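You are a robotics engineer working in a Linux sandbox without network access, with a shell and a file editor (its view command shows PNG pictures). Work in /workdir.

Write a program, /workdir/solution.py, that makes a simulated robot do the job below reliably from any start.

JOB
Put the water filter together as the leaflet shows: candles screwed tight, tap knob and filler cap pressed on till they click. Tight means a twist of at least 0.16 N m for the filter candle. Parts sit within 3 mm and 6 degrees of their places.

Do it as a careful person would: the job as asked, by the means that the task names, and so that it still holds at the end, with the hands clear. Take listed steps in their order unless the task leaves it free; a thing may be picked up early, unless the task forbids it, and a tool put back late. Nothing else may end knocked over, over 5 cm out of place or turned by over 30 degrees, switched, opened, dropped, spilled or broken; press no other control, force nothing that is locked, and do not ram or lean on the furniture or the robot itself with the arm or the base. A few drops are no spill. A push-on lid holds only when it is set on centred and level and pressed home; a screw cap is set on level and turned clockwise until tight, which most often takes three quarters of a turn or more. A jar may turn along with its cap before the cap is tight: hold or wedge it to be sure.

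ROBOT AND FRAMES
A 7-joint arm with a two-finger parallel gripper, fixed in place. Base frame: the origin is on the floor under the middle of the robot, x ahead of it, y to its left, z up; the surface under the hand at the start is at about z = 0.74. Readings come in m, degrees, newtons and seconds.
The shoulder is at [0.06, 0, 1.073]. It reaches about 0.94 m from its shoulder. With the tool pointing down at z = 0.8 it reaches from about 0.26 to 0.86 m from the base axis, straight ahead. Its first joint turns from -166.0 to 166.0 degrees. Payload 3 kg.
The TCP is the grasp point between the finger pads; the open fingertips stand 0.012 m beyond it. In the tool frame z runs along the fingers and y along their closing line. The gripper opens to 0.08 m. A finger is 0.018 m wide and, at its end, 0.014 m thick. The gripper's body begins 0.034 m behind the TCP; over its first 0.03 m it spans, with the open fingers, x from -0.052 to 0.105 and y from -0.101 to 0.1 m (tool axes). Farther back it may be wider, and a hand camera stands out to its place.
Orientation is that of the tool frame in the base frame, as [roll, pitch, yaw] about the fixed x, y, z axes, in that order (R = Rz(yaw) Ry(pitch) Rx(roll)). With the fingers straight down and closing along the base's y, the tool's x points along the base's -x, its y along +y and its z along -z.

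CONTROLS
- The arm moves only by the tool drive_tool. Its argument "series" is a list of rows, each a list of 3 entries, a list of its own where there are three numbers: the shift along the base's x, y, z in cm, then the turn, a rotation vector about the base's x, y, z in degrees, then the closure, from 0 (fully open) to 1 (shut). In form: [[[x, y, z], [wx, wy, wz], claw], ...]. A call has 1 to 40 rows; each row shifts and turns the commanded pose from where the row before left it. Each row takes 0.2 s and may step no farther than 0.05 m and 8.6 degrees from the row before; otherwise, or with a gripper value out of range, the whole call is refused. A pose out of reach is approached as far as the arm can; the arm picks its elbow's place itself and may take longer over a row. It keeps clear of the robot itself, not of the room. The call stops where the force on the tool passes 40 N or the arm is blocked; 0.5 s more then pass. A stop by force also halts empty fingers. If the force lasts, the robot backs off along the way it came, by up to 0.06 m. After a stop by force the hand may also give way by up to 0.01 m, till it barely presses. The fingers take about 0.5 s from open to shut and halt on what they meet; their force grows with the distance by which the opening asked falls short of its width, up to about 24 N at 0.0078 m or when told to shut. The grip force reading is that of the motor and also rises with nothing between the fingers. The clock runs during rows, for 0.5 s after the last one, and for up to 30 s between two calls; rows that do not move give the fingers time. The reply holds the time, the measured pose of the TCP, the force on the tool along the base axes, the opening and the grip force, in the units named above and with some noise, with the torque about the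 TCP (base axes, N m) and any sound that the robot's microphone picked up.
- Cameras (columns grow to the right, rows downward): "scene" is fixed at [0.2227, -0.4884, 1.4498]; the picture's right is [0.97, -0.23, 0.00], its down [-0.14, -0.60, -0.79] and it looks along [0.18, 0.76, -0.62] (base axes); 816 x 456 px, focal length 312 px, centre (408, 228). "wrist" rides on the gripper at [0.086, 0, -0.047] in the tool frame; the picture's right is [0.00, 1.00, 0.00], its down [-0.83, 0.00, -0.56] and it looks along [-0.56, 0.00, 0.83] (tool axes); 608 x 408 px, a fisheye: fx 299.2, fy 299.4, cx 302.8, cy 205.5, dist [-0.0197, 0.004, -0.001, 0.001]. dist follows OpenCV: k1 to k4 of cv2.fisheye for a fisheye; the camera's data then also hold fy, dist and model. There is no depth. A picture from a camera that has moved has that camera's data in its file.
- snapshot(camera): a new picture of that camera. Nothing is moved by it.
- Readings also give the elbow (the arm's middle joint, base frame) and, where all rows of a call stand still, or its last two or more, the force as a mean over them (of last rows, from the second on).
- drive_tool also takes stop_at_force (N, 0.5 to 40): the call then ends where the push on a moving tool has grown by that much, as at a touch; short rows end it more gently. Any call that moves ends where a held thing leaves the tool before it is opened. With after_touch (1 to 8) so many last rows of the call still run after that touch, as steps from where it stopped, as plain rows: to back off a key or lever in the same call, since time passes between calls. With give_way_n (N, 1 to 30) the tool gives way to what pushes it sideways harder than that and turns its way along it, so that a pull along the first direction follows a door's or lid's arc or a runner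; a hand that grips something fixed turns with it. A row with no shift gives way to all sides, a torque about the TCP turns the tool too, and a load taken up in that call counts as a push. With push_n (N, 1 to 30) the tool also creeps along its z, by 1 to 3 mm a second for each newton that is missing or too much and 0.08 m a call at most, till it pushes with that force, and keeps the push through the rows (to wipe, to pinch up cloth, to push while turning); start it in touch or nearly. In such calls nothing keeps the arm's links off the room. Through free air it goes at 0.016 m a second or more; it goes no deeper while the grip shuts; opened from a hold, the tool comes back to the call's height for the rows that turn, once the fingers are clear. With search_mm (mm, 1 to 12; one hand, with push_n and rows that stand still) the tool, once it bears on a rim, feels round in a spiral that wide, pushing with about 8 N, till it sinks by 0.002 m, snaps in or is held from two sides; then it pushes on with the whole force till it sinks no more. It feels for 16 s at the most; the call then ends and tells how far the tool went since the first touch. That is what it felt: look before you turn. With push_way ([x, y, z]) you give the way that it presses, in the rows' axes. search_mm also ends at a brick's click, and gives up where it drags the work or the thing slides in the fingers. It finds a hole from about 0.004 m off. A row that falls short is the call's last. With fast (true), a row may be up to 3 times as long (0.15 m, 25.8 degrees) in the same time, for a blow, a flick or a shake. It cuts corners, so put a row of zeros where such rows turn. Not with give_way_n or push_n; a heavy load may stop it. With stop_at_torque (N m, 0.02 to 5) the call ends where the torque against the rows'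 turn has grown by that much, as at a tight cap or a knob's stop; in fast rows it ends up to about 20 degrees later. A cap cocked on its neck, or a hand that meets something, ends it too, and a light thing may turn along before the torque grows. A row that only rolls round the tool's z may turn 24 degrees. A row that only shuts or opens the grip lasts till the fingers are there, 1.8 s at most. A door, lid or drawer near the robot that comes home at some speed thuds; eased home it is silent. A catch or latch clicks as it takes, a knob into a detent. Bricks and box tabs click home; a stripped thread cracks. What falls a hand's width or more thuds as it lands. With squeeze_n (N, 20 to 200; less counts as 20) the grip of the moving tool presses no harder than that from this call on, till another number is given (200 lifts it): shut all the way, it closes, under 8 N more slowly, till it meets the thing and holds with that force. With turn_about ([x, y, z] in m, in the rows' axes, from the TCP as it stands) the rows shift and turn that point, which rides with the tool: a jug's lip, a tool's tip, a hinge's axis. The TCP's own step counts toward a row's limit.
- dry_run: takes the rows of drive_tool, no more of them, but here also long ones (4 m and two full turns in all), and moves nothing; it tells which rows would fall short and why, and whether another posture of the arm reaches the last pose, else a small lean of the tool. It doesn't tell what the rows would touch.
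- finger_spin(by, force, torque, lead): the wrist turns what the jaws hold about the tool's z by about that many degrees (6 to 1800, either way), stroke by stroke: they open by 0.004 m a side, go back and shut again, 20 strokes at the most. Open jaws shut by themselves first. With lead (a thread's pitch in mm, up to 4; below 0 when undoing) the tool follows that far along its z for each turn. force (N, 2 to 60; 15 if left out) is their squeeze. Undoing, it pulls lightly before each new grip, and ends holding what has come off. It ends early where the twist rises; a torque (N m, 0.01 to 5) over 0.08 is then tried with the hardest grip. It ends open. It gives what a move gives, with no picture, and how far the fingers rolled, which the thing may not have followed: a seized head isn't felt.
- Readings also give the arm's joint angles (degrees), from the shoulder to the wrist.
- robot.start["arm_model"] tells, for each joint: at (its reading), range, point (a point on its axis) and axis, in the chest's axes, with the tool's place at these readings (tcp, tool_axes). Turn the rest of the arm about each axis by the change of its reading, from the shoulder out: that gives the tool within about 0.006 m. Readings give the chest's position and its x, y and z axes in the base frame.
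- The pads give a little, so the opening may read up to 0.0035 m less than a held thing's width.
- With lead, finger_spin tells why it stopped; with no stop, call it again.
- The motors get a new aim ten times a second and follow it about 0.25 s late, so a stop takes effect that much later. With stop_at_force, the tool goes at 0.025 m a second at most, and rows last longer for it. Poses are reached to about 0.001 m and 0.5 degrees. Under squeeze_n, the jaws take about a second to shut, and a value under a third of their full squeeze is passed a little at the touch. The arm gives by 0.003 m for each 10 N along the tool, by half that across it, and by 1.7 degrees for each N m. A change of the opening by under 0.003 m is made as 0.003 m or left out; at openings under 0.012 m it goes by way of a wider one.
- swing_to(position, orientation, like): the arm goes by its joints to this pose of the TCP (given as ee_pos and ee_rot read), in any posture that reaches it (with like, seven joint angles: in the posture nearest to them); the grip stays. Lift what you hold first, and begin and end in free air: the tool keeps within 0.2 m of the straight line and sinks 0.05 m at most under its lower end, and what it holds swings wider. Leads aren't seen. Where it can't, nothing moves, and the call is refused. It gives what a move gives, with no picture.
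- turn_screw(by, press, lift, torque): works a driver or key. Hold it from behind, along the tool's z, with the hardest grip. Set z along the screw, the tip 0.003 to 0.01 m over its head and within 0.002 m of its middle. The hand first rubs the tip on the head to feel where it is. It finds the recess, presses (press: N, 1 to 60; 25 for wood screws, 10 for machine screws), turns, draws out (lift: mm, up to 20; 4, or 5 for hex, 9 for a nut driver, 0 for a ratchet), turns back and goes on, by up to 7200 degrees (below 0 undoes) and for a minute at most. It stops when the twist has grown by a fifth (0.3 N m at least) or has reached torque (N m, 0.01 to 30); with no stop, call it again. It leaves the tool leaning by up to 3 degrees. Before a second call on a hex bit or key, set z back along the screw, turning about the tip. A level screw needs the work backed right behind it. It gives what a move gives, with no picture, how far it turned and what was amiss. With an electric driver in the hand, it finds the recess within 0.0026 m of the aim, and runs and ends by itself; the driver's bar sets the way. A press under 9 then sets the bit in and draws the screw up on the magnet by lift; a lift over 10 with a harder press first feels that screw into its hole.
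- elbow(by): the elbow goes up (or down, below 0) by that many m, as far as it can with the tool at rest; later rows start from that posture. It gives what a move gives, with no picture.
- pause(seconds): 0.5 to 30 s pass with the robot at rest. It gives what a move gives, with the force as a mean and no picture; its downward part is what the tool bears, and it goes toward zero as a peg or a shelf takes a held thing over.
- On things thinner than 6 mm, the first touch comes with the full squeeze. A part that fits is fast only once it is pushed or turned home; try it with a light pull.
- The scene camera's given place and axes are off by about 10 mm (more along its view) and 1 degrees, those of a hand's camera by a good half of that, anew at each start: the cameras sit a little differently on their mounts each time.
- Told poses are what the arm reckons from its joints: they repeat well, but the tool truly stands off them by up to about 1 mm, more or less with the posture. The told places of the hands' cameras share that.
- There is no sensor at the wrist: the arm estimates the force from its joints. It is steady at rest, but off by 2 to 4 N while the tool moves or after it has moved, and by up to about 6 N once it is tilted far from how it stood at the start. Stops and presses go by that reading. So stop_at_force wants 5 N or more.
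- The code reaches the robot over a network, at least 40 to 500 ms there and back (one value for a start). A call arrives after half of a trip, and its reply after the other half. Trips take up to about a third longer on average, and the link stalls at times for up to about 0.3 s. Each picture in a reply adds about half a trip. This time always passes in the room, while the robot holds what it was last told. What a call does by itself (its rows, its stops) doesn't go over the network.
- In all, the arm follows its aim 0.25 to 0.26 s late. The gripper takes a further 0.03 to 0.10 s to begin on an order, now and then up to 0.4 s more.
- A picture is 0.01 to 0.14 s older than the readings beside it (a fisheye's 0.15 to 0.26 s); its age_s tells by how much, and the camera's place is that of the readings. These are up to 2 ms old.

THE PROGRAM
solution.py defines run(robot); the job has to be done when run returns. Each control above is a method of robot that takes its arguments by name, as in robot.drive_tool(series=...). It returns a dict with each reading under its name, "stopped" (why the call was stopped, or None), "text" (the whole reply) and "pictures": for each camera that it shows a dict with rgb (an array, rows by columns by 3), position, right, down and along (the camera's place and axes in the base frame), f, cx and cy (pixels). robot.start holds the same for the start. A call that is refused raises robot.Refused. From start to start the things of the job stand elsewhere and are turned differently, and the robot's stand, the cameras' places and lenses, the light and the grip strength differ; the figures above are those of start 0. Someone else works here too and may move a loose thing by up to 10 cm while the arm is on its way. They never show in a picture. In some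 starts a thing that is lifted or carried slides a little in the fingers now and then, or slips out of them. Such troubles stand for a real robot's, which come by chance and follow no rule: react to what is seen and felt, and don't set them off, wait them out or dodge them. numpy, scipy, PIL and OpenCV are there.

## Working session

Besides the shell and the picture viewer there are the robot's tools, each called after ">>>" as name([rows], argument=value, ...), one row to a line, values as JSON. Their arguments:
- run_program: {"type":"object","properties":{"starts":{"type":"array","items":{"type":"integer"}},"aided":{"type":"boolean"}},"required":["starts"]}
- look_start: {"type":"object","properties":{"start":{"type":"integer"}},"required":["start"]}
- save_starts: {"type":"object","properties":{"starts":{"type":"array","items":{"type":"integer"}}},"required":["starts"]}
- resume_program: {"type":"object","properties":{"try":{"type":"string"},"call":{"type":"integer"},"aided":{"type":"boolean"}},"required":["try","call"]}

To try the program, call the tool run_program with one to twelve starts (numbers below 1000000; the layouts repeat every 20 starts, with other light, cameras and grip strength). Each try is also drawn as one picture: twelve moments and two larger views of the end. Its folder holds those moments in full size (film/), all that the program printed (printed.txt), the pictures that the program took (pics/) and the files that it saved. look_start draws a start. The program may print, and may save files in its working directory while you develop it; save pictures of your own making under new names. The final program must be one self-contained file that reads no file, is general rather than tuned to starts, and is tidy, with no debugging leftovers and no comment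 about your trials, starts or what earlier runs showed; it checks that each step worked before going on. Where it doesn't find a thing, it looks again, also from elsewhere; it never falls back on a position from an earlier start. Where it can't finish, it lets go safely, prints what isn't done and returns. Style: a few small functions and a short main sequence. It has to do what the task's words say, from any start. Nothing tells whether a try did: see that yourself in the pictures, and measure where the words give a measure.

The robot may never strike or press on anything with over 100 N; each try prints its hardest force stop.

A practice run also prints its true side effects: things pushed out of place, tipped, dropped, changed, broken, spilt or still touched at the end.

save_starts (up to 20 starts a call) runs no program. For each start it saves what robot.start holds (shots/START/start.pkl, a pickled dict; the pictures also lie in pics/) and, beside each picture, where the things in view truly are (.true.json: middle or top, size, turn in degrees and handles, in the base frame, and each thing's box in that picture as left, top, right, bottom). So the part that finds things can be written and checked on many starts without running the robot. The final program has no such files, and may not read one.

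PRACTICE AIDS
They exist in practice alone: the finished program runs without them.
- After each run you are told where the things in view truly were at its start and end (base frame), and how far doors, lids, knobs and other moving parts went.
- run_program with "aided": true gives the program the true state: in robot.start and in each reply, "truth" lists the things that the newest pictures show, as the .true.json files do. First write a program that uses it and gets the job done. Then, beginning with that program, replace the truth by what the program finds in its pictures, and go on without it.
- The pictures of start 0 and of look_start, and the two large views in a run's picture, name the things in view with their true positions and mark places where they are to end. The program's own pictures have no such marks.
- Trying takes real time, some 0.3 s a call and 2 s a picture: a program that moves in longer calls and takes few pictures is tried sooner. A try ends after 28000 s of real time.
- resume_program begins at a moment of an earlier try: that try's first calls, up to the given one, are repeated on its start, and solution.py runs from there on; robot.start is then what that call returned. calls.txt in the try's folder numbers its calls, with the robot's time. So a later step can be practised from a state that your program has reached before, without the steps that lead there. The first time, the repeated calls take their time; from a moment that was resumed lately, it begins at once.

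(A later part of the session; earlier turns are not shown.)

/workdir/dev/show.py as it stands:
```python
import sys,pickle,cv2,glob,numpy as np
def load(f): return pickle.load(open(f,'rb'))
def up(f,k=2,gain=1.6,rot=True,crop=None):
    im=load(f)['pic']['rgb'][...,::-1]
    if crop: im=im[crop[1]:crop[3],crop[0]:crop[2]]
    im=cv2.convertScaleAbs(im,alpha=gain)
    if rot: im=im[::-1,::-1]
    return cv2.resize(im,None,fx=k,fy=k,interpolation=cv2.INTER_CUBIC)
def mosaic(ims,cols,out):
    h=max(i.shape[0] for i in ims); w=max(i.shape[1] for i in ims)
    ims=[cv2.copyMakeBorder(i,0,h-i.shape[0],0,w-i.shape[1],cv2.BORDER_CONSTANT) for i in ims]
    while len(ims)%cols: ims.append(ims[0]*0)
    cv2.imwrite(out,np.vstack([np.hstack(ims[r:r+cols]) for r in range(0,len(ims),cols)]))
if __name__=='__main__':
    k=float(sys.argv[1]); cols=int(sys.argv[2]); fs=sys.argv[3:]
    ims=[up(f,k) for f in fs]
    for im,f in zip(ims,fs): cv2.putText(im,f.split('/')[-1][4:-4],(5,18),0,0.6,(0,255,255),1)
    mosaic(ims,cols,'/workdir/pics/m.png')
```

```bash
cd /workdir; cat src/e_job.py src/f_main.py; cat dev/debug.py
```

```text
# ---------------------------------------------------------------- the robot at the bench

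class Job:
    """The arm with its camera, what's known of the bench, and the part in the hand."""

    def __init__(self, robot):
        self.robot, self.arm = robot, Arm(robot)
        self.camera = Camera(self.arm.tool, robot.start["pictures"]["wrist"])
        self.home, self.site, self.bench = self.arm.tool, None, None
        self.held = self.hold = self.taken_from = None

    def look(self):
        return View(self.camera, self.robot.snapshot(camera="wrist")["pictures"]["wrist"], self.arm.reading)

    def boxes(self):
        """The hand and its load, as boxes in the tool frame."""
        boxes = hand_boxes(max(self.arm.opening, STROKE * (1 - self.arm.closure)))
        if self.held:
            load = carry(self.hold, self.held.kind.cloud)
            boxes = np.vstack([boxes, [[load.min(0), load.max(0)]]])
        return boxes

    def safe_height(self):
        """The tool's height at which hand and load pass over any loose part, wherever that has been put."""
        tallest = max((thing.kind.box[1, 2] for thing in self.bench.loose if thing is not self.held), default=0)
        return self.site[2, 3] + tallest + self.boxes()[:, 1, 2].max() + 0.015

    def travel(self, goal):
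        """Goes to the pose, over all that's in the way."""
        start, boxes = self.arm.aim, self.boxes()
        room = self.bench.room([self.held], start, goal)
        lowest = max(start[2, 3], goal[2, 3], self.safe_height() if norm((goal - start)[:2, 3]) > 0.015 else 0)
        for height in lowest + np.arange(0, 0.35, 0.015):
            route = [within_reach(nudged(end, Z * (height - end[2, 3]))) for end in (start, goal)]
            if all(room.clearance(tool, boxes) > 0.02 for tool in leg(*route, 0.1)):
                break
        stopped = self.arm.move(*route, within_reach(goal))
        self.arm.raise_elbow()
        return stopped

    def visit(self, tool):
        """Goes to the pose, or as far above it as keeps the hand clear."""
        while self.bench.room([], tool).clearance(within_reach(tool), hand_boxes(STROKE)) < 0.025:
            tool = nudged(tool, Z * 0.02)
        self.travel(tool)

    def look_from(self, tool):
        self.visit(tool) if self.bench else self.arm.move(tool)
        return self.look()


# ---------------------------------------------------------------- finding what stands where

BENCH = 0.74
SURE = 0.45
SURVEY = [((-210, -40, 270), 100, 0), ((-130, -60, 250), 5, -12), ((0, -170, 290), 90, 10),
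          ((140, -110, 260), 175, 0), ((230, -130, 250), 90, -12), ((220, -130, 230), 20, 12)]


def survey_poses(site, sideways=0):
    yaw = bearing(site[:3, 0])
    return [facing(carry(site, np.add(place, [sideways, 0, 0]) * MM), yaw + heading, lean) for place, heading, lean in SURVEY]


def poses_round(place):
    outward = bearing(place - SHOULDER)
    return [facing([*place[:2], BENCH + 0.19], outward + turn) @ shift(20) for turn in (-60, 30, 120)]


def find_stand(job):
    start = bearing(job.home[:3, 3] - SHOULDER)
    for ahead in start, start - 45, start + 45:
        place = SHOULDER + 0.42 * spin(Z, ahead)[:3, 0] + 0.03 * Z
        views = [job.look_from(facing(place, ahead + turn, 10)) for turn in (-45, 0, 45)]
        area = pose([*SHOULDER[:2], BENCH], Z * (ahead - 90)) @ shift(y=550), 1.6, 0.8
        stand, found = find(STAND, views, area, [], 4 * MM)
        note("stand", stand, found)
        if found > 0.35:
            return stand
    raise Trouble("the stand isn't in sight")


def calibrate(stand, views):
    """Finds the camera's mount from where each picture alone shows the stand."""
    for span, step in (27, 3), (9, 1.5):
        rows, misses = [np.diag([0, 0, 0.1, 0, 0, 0])], [np.zeros(6)]
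        for view in views:
            seen = Thing(STAND, stand.frame)
            best_of(seen, [view], [], around(seen.frame, [(axis, span, step) for axis in (X, Y, Z)]))
            fit([seen], [view], [], np.array([20, 20, 20, 0.5, 0.5, 3]), (6, 4, 3))
            weight = match(seen, [view], []) ** 2
            rows.append(weight * np.c_[np.eye(3), -view.frame[:3, :3]])
            misses.append(weight * (seen.place - stand.place))
        change = np.linalg.lstsq(np.vstack(rows), np.concatenate(misses), rcond=None)[0]
        stand.frame = nudged(stand.frame, change[:3])
        views[0].camera.mount = views[0].camera.mount @ pose(change[3:])
        fit([stand], views, [], ON_BENCH, (6, 4, 3, 2), calibrate=True)


def survey(job):
    """Finds the stand, calibrates the camera on it, and finds every part."""
    for _ in range(3):
        job.camera.mount = job.camera.told
        stand = find_stand(job)
        views = [job.look_from(tool) for tool in survey_poses(stand.frame)]
        calibrate(stand, views)
        note("calibrated %s" % np.round([match(stand, [view], []) for view in views], 2), stand, match(stand, views, []))
        if min(match(stand, [view], []) for view in views) > 0.25:
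            break
    job.site, job.bench = stand.frame, Bench([stand], [])
    missing = take_stock(job, views, PARTS)
    fit(job.bench.things, views, job.bench.things, ON_BENCH, (3, 2, 1.5, 1.5), calibrate=True)
    job.site = stand.frame
    search(job, missing)
    job.bench = Bench([stand], job.bench.loose)


def take_stock(job, views, missing):
    """Brings the bench up to date from the pictures; returns the kinds of the parts that are still missing."""
    bench, area = job.bench, (job.site @ shift(30, -20), 1.04, 0.56)
    for thing in [thing for thing in bench.loose if in_view(thing, views, bench.things)]:
        if settle(thing, views, bench.things) < SURE:
            note("gone", thing, match(thing, views, bench.things))
            bench.loose.remove(thing)
            missing = [*missing, thing.kind]
    unseen = []
    for kind in sorted(missing, key=[STAND, *PARTS].index):
        thing, found = find(kind, views, area, bench.loose if kind is STAND else bench.things)
        note("found " + kind.name, thing, found)
        if found < SURE:
            unseen.append(kind)
        elif kind is STAND:
            bench.move_filter(thing.frame)
        else:
            bench.loose.append(thing)
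    return unseen


def search(job, missing, *first_rounds):
    """Looks from one round of poses after another until no part is missing."""
    for tools in [*first_rounds, *(survey_poses(job.site, sideways) for sideways in (50, -50, 0))]:
        if missing:
            missing = take_stock(job, [job.look_from(tool) for tool in tools], missing)
    if missing:
        raise Trouble(f"no {missing[0].name} is in sight")


def find_again(job, thing):
    """Looks for a loose part, or for the filter, that isn't where it was believed to be."""
    job.arm.jaws(STROKE)
    if thing in job.bench.loose:
        job.bench.loose.remove(thing)
        search(job, [thing.kind], poses_round(thing.place))
    else:
        search(job, [STAND])


# ---------------------------------------------------------------- taking a part

FREE = np.array([3, 3, 3, 4, 4, 4])


class Mishap(Exception):
    """A thing isn't where it was believed to be."""


def confirm(job, thing):
    """Looks whether the loose thing is still in its place, and fits it there."""
    views, before = [job.look()], thing.frame
    others = [other for other in job.bench.things if other is not thing]
    found, rival = settle(thing, views, others), find(thing.kind, views, (before, 0.3, 0.3), others)[1]
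    note("confirm rival %.2f" % rival, thing, found)
    if found < max(SURE, rival - 0.15):
        raise Mishap(thing)
    note("others " + " ".join("%s %.2f" % (o.kind.name.split()[-1], match(o, views, job.bench.things)) for o in others if in_view(o, views, job.bench.things)), None, 0)
    return norm((thing.frame - before)[:3, 3])


def track_load(job):
    """Looks how the held part sits in the fingers; returns the picture."""
    thing, view = job.held, job.look()
    thing.frame = view.tool @ job.hold
    x, y, z = view.tool[:3, :3].T
    if job.arm.opening > 1.5 * MM:
        for frames in ([thing.frame], around(thing.frame, [(x, 12, 2), (z, 12, 2)], [(y, 24, 3)], carry(view.tool, 8 * MM * Z))):
            best_of(thing, [view], job.bench.things, frames)
            fit([thing], [view], job.bench.things, FREE)
            note("load", thing, match(thing, [view], job.bench.things))
            if match(thing, [view], job.bench.things) > 0.5:
                break
    if job.arm.opening <= 1.5 * MM or match(thing, [view], job.bench.things) < 0.3:
        job.held = None
        raise Mishap(thing)
    job.hold = inv(view.tool) @ thing.frame
    return view


def pick(job, thing, grip):
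    arm = job.arm
    hover = nudged(thing.frame @ grip.entry, Z * 0.075)
    arm.closure = 1 - grip.opening / STROKE
    job.travel(nudged(hover, Z * max(job.safe_height() - hover[2, 3], 0)))
    confirm(job, thing)
    try:
        for _ in range(3):
            if arm.align(thing.frame @ grip.entry, 1 * MM):
                raise Mishap(thing)
            if confirm(job, thing) < 1.5 * MM:
                break
        arm.grasp(grip.squeeze)
        if not -4.5 * MM < arm.opening - grip.width < 3 * MM or arm.opening < 1.5 * MM:
            raise Mishap(thing)
    except Mishap:
        arm.jaws(grip.opening)
        arm.rise(0.075)
        raise
    job.held, job.hold, job.taken_from = thing, inv(grip.tool), thing.frame
    arm.rise(0.03)
    track_load(job)


# ---------------------------------------------------------------- putting a part in its place

FEELS = [(0, 0), (0, 0), (1.3, 0), (-1.3, 0), (0, 1.3), (0, -1.3), (1.8, 1.8), (-1.8, -1.8), (1.8, -1.8), (-1.8, 1.8)]
TIGHT = 0.26


def carry_over(job, seat, height):
    """Brings the held part over the seat, turned as suits the hand; returns the seat turned that way."""
    goal, cost = job.bench.room([job.held], seat).best_release(job.held.kind, inv(job.hold), seat)
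    job.travel(nudged(goal, Z * height))
    return goal @ job.hold


def release(job):
    job.arm.jaws(job.arm.opening + 0.012)
    job.held = None
    job.arm.rise(0.05)


def set_down(job, spot):
    thing = job.held
    spot = carry_over(job, spot, 0.04)
    track_load(job)
    job.arm.creep(nudged(spot @ inv(job.hold), -Z * 0.003), 5)
    thing.frame = spot
    release(job)


def line_up(job, step, turn, feel, height):
    """Refits the held part and its base, and brings the part to that height above where it engages.
    Returns the hand's pose for the part seated, and by how much the pictures had it off."""
    base, view = job.bench.base(step), track_load(job)
    before, things = base.frame, job.bench.things
    found = settle(base, [view], things, 3)
    note("base", base, found)
    if found < 0.35:
        base.frame = before
    seat = base.frame @ step.seat @ turn @ shift(*feel)
    return nudged(seat @ inv(job.hold), Z * step.drop)


def insert(job, step):
    """Lowers the held part into its seat; where it comes to rest on a rim, it's lifted and tried again."""
    arm, thing, base = job.arm, job.held, job.bench.base(step)
    above = step.depth - step.drop + 0.002
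    seat = base.frame @ step.seat
    turn = pose(turn=turn_between(np.eye(4), inv(seat) @ carry_over(job, nudged(seat, Z * step.drop), above + 0.025)))
    for feel in FEELS:
        goal = line_up(job, step, turn, feel, 0)
        for _ in range(3):
            arm.align(nudged(goal, Z * above), 0.4 * MM)
            goal, last = line_up(job, step, turn, feel, 0), goal
            if norm((goal - last)[:2, 3]) < 0.8 * MM:
                break
        arm.creep(nudged(goal, -Z * (0.001 if step.drop else 0.005)), 5)
        thing.frame = arm.tool @ job.hold
        note("in %s" % ((arm.tool - goal)[:3, 3] / MM).round(1), thing, 0)
        if (arm.tool - goal)[2, 3] < step.short:
            return
        arm.move(nudged(goal, Z * (above + 0.01)), speed=0.05)
    raise Trouble(f"the {step.kind.name} doesn't go into its seat")


def press(job, depth=0.02):
    """Pushes down, harder at each try, until something clicks."""
    above = job.arm.aim
    for force in 16, 24, 32:
        if not job.arm.clicked:
            job.arm.creep(nudged(above, -Z * depth), force)
            job.arm.move(nudged(job.arm.tool, Z * 0.0005))
    if not job.arm.clicked:
        raise Trouble("no click is heard")


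def press_knob(job, tank):
    """One open finger presses the knob home while the hand's body keeps the light tank from tipping."""
    tool = tank.frame @ facing(np.array([0, -47, 73]) * MM, 180)
    job.arm.closure = 0
    job.travel(nudged(tool, Z * 0.015))
    job.arm.align(tool, 0.7 * MM)
    press(job)
    job.arm.rise(0.05, 0.03)


def screw(job):
    """Turns the held candle down its stud until it takes the twist without turning on."""
    arm, top = job.arm, job.arm.tool[2, 3]
    for _ in range(6):
        arm.take(job.robot.finger_spin(by=1440, force=24, torque=TIGHT, lead=1.6))
        slips = re.search(r"at about ([\d.]+) N m", arm.reading["stopped"] or "")
        holds = float(slips[1]) > 0.2 if slips else arm.reading["stopped"] and arm.reading["fingers rolled"] < 30
        if holds and top - arm.tool[2, 3] > 3 * MM:
            return
    raise Trouble("a filter candle doesn't get tight")


def seated(job, thing, step):
    """Whether a picture shows the part in its seat."""
    things, seat = job.bench.things, job.bench.base(step).frame @ step.seat
    for swing in 0, 40:
        job.travel(nudged(job.arm.aim, turn=Z * swing * np.sign(45 - wrist_turn(job.arm.aim)))) if swing else None
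        view, thing.frame = job.look(), seat
        best_of(thing, [view], things, around(seat, [(X, 2, 1), (Y, 2, 1), (Z, 2, 1)]))
        fit([thing], [view], things, FREE)
        off = inv(seat) @ thing.frame
        note("seated %s %.1f" % ((off[:3, 3] / MM).round(1), tilt(off)), thing, match(thing, [view], things))
        if match(thing, [view], things) > 0.35 and np.abs(off[:3, 3]).max() < 3 * MM and tilt(off) < 4:
            thing.frame = seat @ shift(*off[:2, 3] / MM) @ spin(Z, bearing(off[:3, 0]))
            return True
    return False


def build_in(job, step):
    thing, base = job.held, job.bench.base(step)
    job.arm.clicked = False
    insert(job, step)
    if step.kind is CANDLE:
        screw(job)
    if step.kind is CAP:
        press(job)
    release(job)
    if not seated(job, thing, step):
        raise Mishap(thing)
    job.bench.loose.remove(thing)
    job.bench.built.append(thing)
    if step.kind is KNOB:
        press_knob(job, base)


def assemble(job, step):
    """Does one step of the leaflet, first setting aside what's in the way and finding again what has moved."""
    for _ in range(12):
        try:
            thing, grip, spot = job.bench.next_move(step)
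            pick(job, thing, grip)
            if spot is None:
                return build_in(job, step)
            thing.aside = True
            set_down(job, spot)
        except Mishap as mishap:
            note("MISHAP", mishap.args[0], 0)
            if job.held:
                set_down(job, job.taken_from)
            find_again(job, *mishap.args)
    raise Trouble(f"the {step.kind.name} keeps getting away")


def withdraw(job):
    """Puts back what the hand still holds, and takes the hand clear."""
    if job.held and job.arm.closure == 1 or job.held and job.held.kind is WASHER:
        job.arm.rise(0.04, 0.03)
        with contextlib.suppress(Mishap):
            set_down(job, job.taken_from)
    if job.bench:
        job.arm.rise(0.05)
        job.visit(job.home)


def run(robot):
    job, steps = Job(robot), list(STEPS)
    try:
        survey(job)
        while steps:
            assemble(job, steps[0])
            steps.pop(0)
        print("The water filter is put together.")
    except (Trouble, Mishap, robot.Refused) as trouble:
        print(f"Stopped: {trouble}. Not fitted: {', '.join(step.kind.name for step in steps)}.")
    withdraw(job)


# ======== development only
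import pickle, os, time, re
CFG = {}
exec(open('/workdir/dev/cfg.py').read(), CFG)
KINDS = {k.name: k for k in [STAND, *PARTS]}
TN = {'filter stand': STAND, 'drip dish': DISH, 'drip grid': GRID, 'clear lower tank': LOWER, 'mineral cartridge': CARTRIDGE, 'blue upper tank': UPPER, 'red sealing washer': WASHER, 'filter cover': COVER, 'green filler sieve': SIEVE, 'blue tap knob': KNOB, 'filter candle': CANDLE, 'blue filler cap': CAP}
LOG = []; DEV = dict(n=0, truth=[], job=None, views=[])
def log(*a):
    LOG.append(' '.join(str(x) for x in a)); open('log.txt', 'a').write(LOG[-1] + '\n')
def note(tag, thing, m):
    if thing is None: return log('   .', tag)
    job = DEV['job']; S = job.site if job.site is not None else np.eye(4)
    L = inv(S) @ thing.frame; H = inv(job.arm.tool) @ thing.frame; e = ''
    c = [t for t in DEV['truth'] if TN.get(t['name']) is thing.kind]
    if c:
        mid = carry(thing.frame, (thing.kind.cloud.min(0) + thing.kind.cloud.max(0)) / 2)
        t = min(c, key=lambda t: norm(t['centre'] - mid)); e = 'err %s tilt %s' % (((mid - t['centre']) / MM).round(1), t['tilt'])
    log('   .', tag, thing.kind.name.split()[-1], 'm%.2f' % m, 'S', (L[:3, 3] / MM).round(1), 'up', np.degrees(L[:2, 2]).round(1), 'yaw %.1f' % bearing(L[:3, 0]), 'H', (H[:3, 3] / MM).round(1), e)
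class Spy:
    def __init__(self, robot): self._r = robot; self.start = robot.start; self.Refused = robot.Refused
    def __getattr__(self, name):
        def call(**k):
            r = getattr(self._r, name)(**k); DEV['n'] += 1
            if r.get('truth'): DEV['truth'] = r['truth']
            if name == 'snapshot':
                job = DEV['job']; p = r['pictures'][k['camera']]; DEV['v'] = DEV.get('v', 0) + 1
                pickle.dump(dict(pic=p, opening=job.arm.opening, ee_pos=job.arm.reading['ee_pos'], truth=r.get('truth'), state=dump(job)), open('v%03d.pkl' % DEV['n'], 'wb'))
                log('#%d' % DEV['n'], 'snapshot'); return r
            o = {a: b for a, b in k.items() if a != 'series'}
            extra = [l for l in r['text'].split('\n') if not re.match(r'(t|ee_pos|ee_rot|ft_force|wrist_torque|opening|finger_force|joint angles|elbow|chest|joints allow|truth)', l) and l.strip()]
            miss = ''
            if name == 'drive_tool' and 'ee_pos' in r:
                miss = 'rows %d' % len(k['series'])
            log('#%d' % DEV['n'], name, o, miss, *(['t%.0f' % r['t'], 'p', r['ee_pos'], 'F', r['ft_force'], 'T', r['wrist_torque'], 'o%.1f' % (r['opening'] * 1000), 'q', np.round(r['joint angles']).astype(int)] if 'ee_pos' in r else []), re.sub(r'mean force: [^]]*]|; the commanded pose now[^|]*', '', '|'.join(extra)).replace('the force on the tool changed by as much as was asked', 'FORCE')[:600])
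            return r
        return call
def dump(job):
    d = {k: v for k, v in vars(job).items() if k not in ('robot', 'arm', 'camera', 'bench', 'held')}
    s = dict(d=d, told=job.camera.told, mount=job.camera.mount, aim=job.arm.aim, closure=job.arm.closure, n=DEV['n'], S=DEV.get('S'))
    if job.bench:
        B = job.bench; pk = lambda L: [(t.kind.name, {k: v for k, v in vars(t).items() if k != 'kind'}) for t in L]
        s.update(built=pk(B.built), loose=pk(B.loose), B={k: v for k, v in vars(B).items() if k not in ('built', 'loose')}, held=B.loose.index(job.held) if job.held in B.loose else None)
    return s
def unpack(L):
    out = []
    for n, d in L:
        t = Thing(KINDS[n], None); vars(t).update(d if isinstance(d, dict) else dict(frame=d)); out.append(t)
    return out
def restore(robot, s):
    job = Job.__new__(Job); job.robot = robot; job.arm = Arm.__new__(Arm); job.arm.robot = robot; job.arm.reading = robot.start; job.arm.aim = s['aim']; job.arm.closure = s['closure']; job.arm.clicked = False
    job.camera = Camera.__new__(Camera); job.camera.told = s['told']; job.camera.mount = s['mount']; vars(job).update(s['d'])
    job.bench = Bench(unpack(s['built']), unpack(s['loose'])); vars(job.bench).update(s.get('B', {})); job.held = None if s['held'] is None else job.bench.loose[s['held']]
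    DEV['n'] = s['n']; DEV['S'] = s['S']
    return job
def checkpoint(job, k):
    job.arm.follow([job.arm.aim]); pickle.dump(dump(job), open('state%d.pkl' % k, 'wb')); log('=== checkpoint', k, 'call', DEV['n'], 'cpu %.0f' % time.process_time())
def run(robot):
    import traceback
    np.set_printoptions(suppress=True, linewidth=200); robot = Spy(robot)
    try:
        if CFG.get('RESUME'):
            job = DEV['job'] = restore(robot, pickle.load(open('/workdir/runs/%s/state%d.pkl' % CFG['RESUME'], 'rb'))); first = CFG['RESUME'][1]
        else:
            job = DEV['job'] = Job(robot); survey(job); first = 0
            d = inv(job.camera.told) @ job.camera.mount; log('mount', (d[:3, 3] / MM).round(2), turn_between(np.eye(4), d).round(2), 'z %.4f' % job.bench.built[0].place[2])
        if CFG.get('TEST'):
            return exec(open(CFG['TEST']).read(), globals() | dict(job=job, robot=robot, arm=job.arm))
        for k in range(first, CFG.get('LAST', len(STEPS))):
            checkpoint(job, k)
            assemble(job, STEPS[k])
        checkpoint(job, k + 1); print('DONE')
    except Exception as e:
        log('FAILED', traceback.format_exc()); print('FAILED', repr(e))
    withdraw(job)
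```

```bash
cd /workdir; cat lg.sh; cat dev/vv.py; cat dev/lib.py; nproc
```

```text
#!/bin/bash
# lg.sh run width from to
f=$(ls -d /workdir/runs/$1* | head -1)
awk -v a=${3:-0} -v b=${4:-9999} '/^#[0-9]+/{n=substr($1,2)+0} n>=a&&n<=b' $f/log.txt | grep -v "snapshot$\|\. others" | sed "s/ T \[[^]]*\]//; s/drive_tool//; s/'stop_at_force'/saf/; s/ q \[[^]]*\]//; s/ rows [0-9]*//; s/  */ /g; s/\[ /[/g; s/ \]/]/g; s/stopped in row//; s/out of reach, approached as far as the arm can/OOR/" | cut -c1-${2:-250}
# vv.py run n1 n2 ... : shows the dev snapshots, with the believed edges if suffixed by 'e'; 'z' zooms on the fingers
from lib import *
KINDS={k.name:k for k in [STAND,*PARTS]}
def load(run,n):
    D=pickle.load(open(glob.glob('/workdir/runs/%s*/v%03d.pkl'%(run,n))[0],'rb')); s=D['state']
    cam=Camera.__new__(Camera); cam.told=s['told']; cam.mount=s['mount']; v=View(cam,D['pic'],dict(opening=D['opening'],ee_pos=D.get('ee_pos',(camera_frame(D['pic'])@inv(cam.told))[:3,3])))
    th=[Thing(KINDS[n],d['frame'] if isinstance(d,dict) else d) for n,d in s.get('built',[])+s.get('loose',[])]
    D['held']=None
    if s.get('held') is not None: D['held']=th[len(s['built'])+s['held']]; D['held'].frame=v.tool@s['d']['hold']
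    return v,th,D
if __name__=='__main__':
    ims=[]
    for a in sys.argv[2:]:
        v,th,D=load(sys.argv[1],int(a.rstrip('ez'))); k=2.0 if 'z' in a else 1.15
        im=draw(v,th if 'e' in a else [],k=k)
        if 'z' in a: im=im[:469,150:849]
        ims.append(im)
    mosaic(ims,2,'/workdir/pics/m.png')
import os,sys,pickle,glob,time
for f in ('a_shapes','b_sight','c_arm','d_plan'): exec(open(f'/workdir/src/{f}.py').read())
sys.path.insert(0,'/workdir/dev')
from show import mosaic
def draw(view,things,others=None,k=1.5,crop=None):
    im=(255*(view.lens['rgb'][...,::-1]/np.percentile(view.lens['rgb'],99.5)).clip(0,1)**0.75).astype('u1'); im=cv2.resize(im,None,fx=k,fy=k,interpolation=cv2.INTER_CUBIC); al=[]
    for t in things:
        e=view.edges_of(t,others if others is not None else things)
        if not len(e): continue
        for p in (view.project(carry(t.frame,e[:,0]))+0.5)*k-0.5: cv2.circle(im,(int(p[0]*16),int(p[1]*16)),int(6*k),(0,0,255),-1,cv2.LINE_AA,4); al.append(p)
    if crop and al:
        lo=np.maximum(np.min(al,0)-crop*k,0).astype(int); hi=(np.max(al,0)+crop*k).astype(int); im=im[lo[1]:hi[1],lo[0]:hi[0]]
    return im[::-1,::-1].copy()
TN={'filter stand':STAND,'drip dish':DISH,'drip grid':GRID,'clear lower tank':LOWER,'mineral cartridge':CARTRIDGE,'blue upper tank':UPPER,'red sealing washer':WASHER,'filter cover':COVER,'green filler sieve':SIEVE,'blue tap knob':KNOB,'filter candle':CANDLE,'blue filler cap':CAP}
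def truth_things(tr):
    d={(t['name'],tuple(t['centre'])):t for t in tr}; out=[]
    for t in d.values():
        if t['name'] not in TN: continue
        k=TN[t['name']]; T=pose([*t['centre'][:2],t['foot_top_z'][0]],Z*t['yaw'])@shift(y={STAND:39,LOWER:30}.get(k,0)); out.append(Thing(k,T))
    return out
def err(t,TT):
    c=[q for q in TT if q.kind is t.kind]
    if not c: return np.full(4,np.nan)
    q=min(c,key=lambda q:norm(q.place-t.place)); P=t.kind.period
    return np.r_[(t.place-q.place)/MM,((bearing(t.frame[:3,0])-bearing(q.frame[:3,0])+P/2)%P-P/2) if P else 0]
2
```

```bash
cd /workdir; ./lg.sh 020_start22 230 19 60
```

```text
#19 {} t54 p [0.5703, 0.3265, 0.9699] F [-1.0, 0.3, -0.2] o79.9 
=== checkpoint 0 call 19 cpu 19
#20 {} t60 p [0.3481, 0.4751, 0.8666] F [0.7, -1.6, -0.7] o14.6 
 . confirm rival 0.80 dish m0.80 S [-87.5 -196.6 0.] up [0. 0.] yaw 32.5 H [13.8 37.6 126.8] err [-0.7 0.5 -0.3] tilt 0
#22 {saf: 6} t67 p [0.3505, 0.4752, 0.7611] F [0.3, 0.6, 0.2] o14.6 
#23 {saf: 6} t70 p [0.3499, 0.4755, 0.7598] F [0.1, -0.5, -1.0] o14.6 
 . confirm rival 0.64 dish m0.64 S [-87.7 -196.4 0.] up [0. 0.] yaw 32.7 H [-7.5 39. 22.4] err [-0.7 0.7 -0.3] tilt 0
#25 {} t72 p [0.35, 0.4755, 0.7599] F [0.1, -0.6, -1.1] o2.0 
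#26 {} t74 p [0.3502, 0.4755, 0.7899] F [-2.1, -0.2, -1.4] o2.0 
 . load dish m0.71 S [-86.6 -196.9 30.4] up [-0.7 0.4] yaw 32.4 H [-6.5 38.6 21.9] err [-0.2 -0.3 0.1] tilt 0
#28 {} t78 p [0.4646, 0.4674, 0.8003] F [0.3, -0.4, -1.8] o2.0 
 . load dish m0.66 S [0.1 -99.1 41.2] up [-1. -0.] yaw -1.2 H [-6.4 38.5 21.8] err [-0.9 0.7 0.9] tilt 1
 . base stand m0.70 S [-0.5 -0. 0.] up [-0. -0.] yaw -0.1 H [-93.7 39. 84.2] err [-0.7 0.8 2.] tilt 0
#30 {saf: 6} t82 p [0.4671, 0.4693, 0.7734] F [-1.0, -0.7, -2.1] o2.0 
#31 {saf: 6} t84 p [0.4662, 0.4692, 0.7732] F [1.9, 1.3, -0.3] o2.0 
 . load dish m0.68 S [0.1 -98.5 14.9] up [0. 0.] yaw -0.5 H [-5.7 37.7 21.4] err [-0.4 -1. 0.6] tilt 1
 . base stand m0.63 S [-0.5 0.1 0.] up [-0. -0.] yaw -0.0 H [-98.7 35.7 57.5] err [-0.6 0.8 2.] tilt 0
#33 {saf: 6} t86 p [0.4669, 0.4703, 0.7736] F [0.1, 0.1, -1.2] o2.0 
#34 {saf: 6} t89 p [0.4672, 0.4707, 0.7734] F [0.7, -1.3, -1.8] o2.0 
 . load dish m0.75 S [-0.1 -97.4 15.4] up [-0.4 -0.4] yaw -0.6 H [-5.5 37.6 21.1] err [-0.8 -1. 1.] tilt 1
 . base stand m0.60 S [-0.5 0.3 0.] up [-0. 0.] yaw 0.1 H [-97.5 34.6 57.3] err [-0.4 0.9 2.] tilt 0
#36 {saf: 6} t90 p [0.468, 0.472, 0.7734] F [0.4, -0.9, -0.9] o2.0 
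#37 {saf: 6} t93 p [0.4683, 0.4711, 0.7729] F [0.4, 1.9, -0.1] o2.0 
#38 {saf: 6} t96 p [0.4682, 0.472, 0.7728] F [1.7, -0.2, 1.3] o2.0 
#39 {saf: 6} t98 p [0.4682, 0.4717, 0.773] F [-0.7, 1.1, 1.0] o2.0 
 . load dish m0.70 S [-0.1 -96.9 15.5] up [0.1 0.2] yaw -0.2 H [-5.1 37.3 20.8] err [-0.4 -1.7 1.1] tilt 1
 . base stand m0.63 S [-0.4 0.1 0.] up [-0. 0.] yaw -0.0 H [-96.8 33.2 56.] err [-0.5 0.8 2.] tilt 0
#41 {saf: 5} t100 p [0.4683, 0.4717, 0.7723] F [-0.3, -1.3, -0.5] o2.0  3: FORCE
 . in [0.4 -0.2 7.8] dish m0.00 S [-0. -96.8 14.7] up [-0. 0.2] yaw -0.2 H [-5.2 37.3 20.9] err [-1.3 -1.6 0.4] tilt 2
#42 {} t102 p [0.467, 0.4705, 0.7828] F [-0.2, 0.2, -2.5] o2.0 
 . load dish m0.67 S [-1. -97.1 25.] up [0.5 -0.9] yaw 1.4 H [-6.7 38.1 21.5] err [-0.2 -0.2 0.6] tilt 2
 . base stand m0.67 S [-0.5 -0.1 0.] up [-0. 0.] yaw 0.0 H [-96.2 32.8 65.9] err [-0.7 0.7 2.] tilt 0
#44 {saf: 6} t104 p [0.4665, 0.4692, 0.7734] F [-1.6, -1.0, -1.3] o2.0 
#45 {saf: 6} t107 p [0.4666, 0.4696, 0.7732] F [0.5, 0.5, -0.2] o2.0 
 . load dish m0.69 S [0.2 -98.2 15.2] up [0.5 0.3] yaw -0.3 H [-5.8 37.6 21.1] err [-1. -1.8 0.9] tilt 1
 . base stand m0.59 S [-0.4 -0.3 0.] up [-0. 0.] yaw -0.0 H [-99.1 36.4 54.6] err [-0.8 0.5 2.] tilt 0
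#47 {saf: 6} t109 p [0.466, 0.4708, 0.773] F [0.6, -1.7, -2.3] o2.0 
#48 {saf: 6} t112 p [0.4661, 0.4709, 0.7734] F [-1.3, 0.1, -2.1] o2.0 
#49 {saf: 6} t114 p [0.4669, 0.471, 0.7733] F [0.3, -0.5, -1.7] o2.0 
#50 {saf: 6} t117 p [0.4665, 0.4706, 0.773] F [0.7, 0.7, -0.1] o2.0 
 . load dish m0.68 S [-0.2 -97.8 15.3] up [0.1 -0.5] yaw -0.8 H [-5.6 37.3 20.7] err [-1.2 -1.2 1.] tilt 1
 . base stand m0.65 S [-0.4 -0.3 0.] up [-0. 0.] yaw -0.0 H [-98.3 35.6 54.6] err [-0.8 0.5 2.] tilt 0
#52 {saf: 5} t118 p [0.4668, 0.4706, 0.7711] F [-0.8, -1.8, -0.4] o2.0  3: FORCE
 . in [-0.2 -0.8 6.3] dish m0.00 S [-0.1 -97.9 13.3] up [-0. -0.5] yaw -0.4 H [-5.7 37.3 20.7] err [-1.1 -1.4 1.] tilt 1
#53 {} t120 p [0.4673, 0.4716, 0.7825] F [-1.7, -0.9, -2.3] o2.0 
 . load dish m0.64 S [-1.1 -96.2 24.7] up [0.2 0.2] yaw -0.1 H [-6.5 37.9 21.] err [-0.5 -0.4 0.3] tilt 1
 . base stand m0.63 S [-0.4 0. 0.] up [-0. -0.] yaw 0.0 H [-96.4 34.1 63.] err [-0.6 0.7 2.] tilt 0
#55 {saf: 6} t123 p [0.4682, 0.4699, 0.7727] F [-0.9, -1.4, 1.1] o2.0 
#56 {saf: 6} t125 p [0.4676, 0.4697, 0.7732] F [0.7, 0.2, -0.3] o2.0 
#57 {saf: 6} t128 p [0.4682, 0.4692, 0.7734] F [-0.2, -0.1, -1.5] o2.0 
#58 {saf: 6} t131 p [0.4678, 0.4693, 0.773] F [-0.1, -1.2, -0.6] o2.0 
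 . load dish m0.68 S [1.8 -98.5 15.5] up [-0.2 -0.6] yaw -0.7 H [-5.3 37.1 20.4] err [-1.2 -2.2 1.2] tilt 1
 . base stand m0.61 S [-0.4 -0.3 0.] up [-0. -0.] yaw 0.0 H [-98.6 36.6 54.6] err [-0.8 0.5 2.] tilt 0
#60 {saf: 6} t132 p [0.4683, 0.4713, 0.7724] F [-1.6, -1.4, -1.2] o2.0 | 3: FORCE
```

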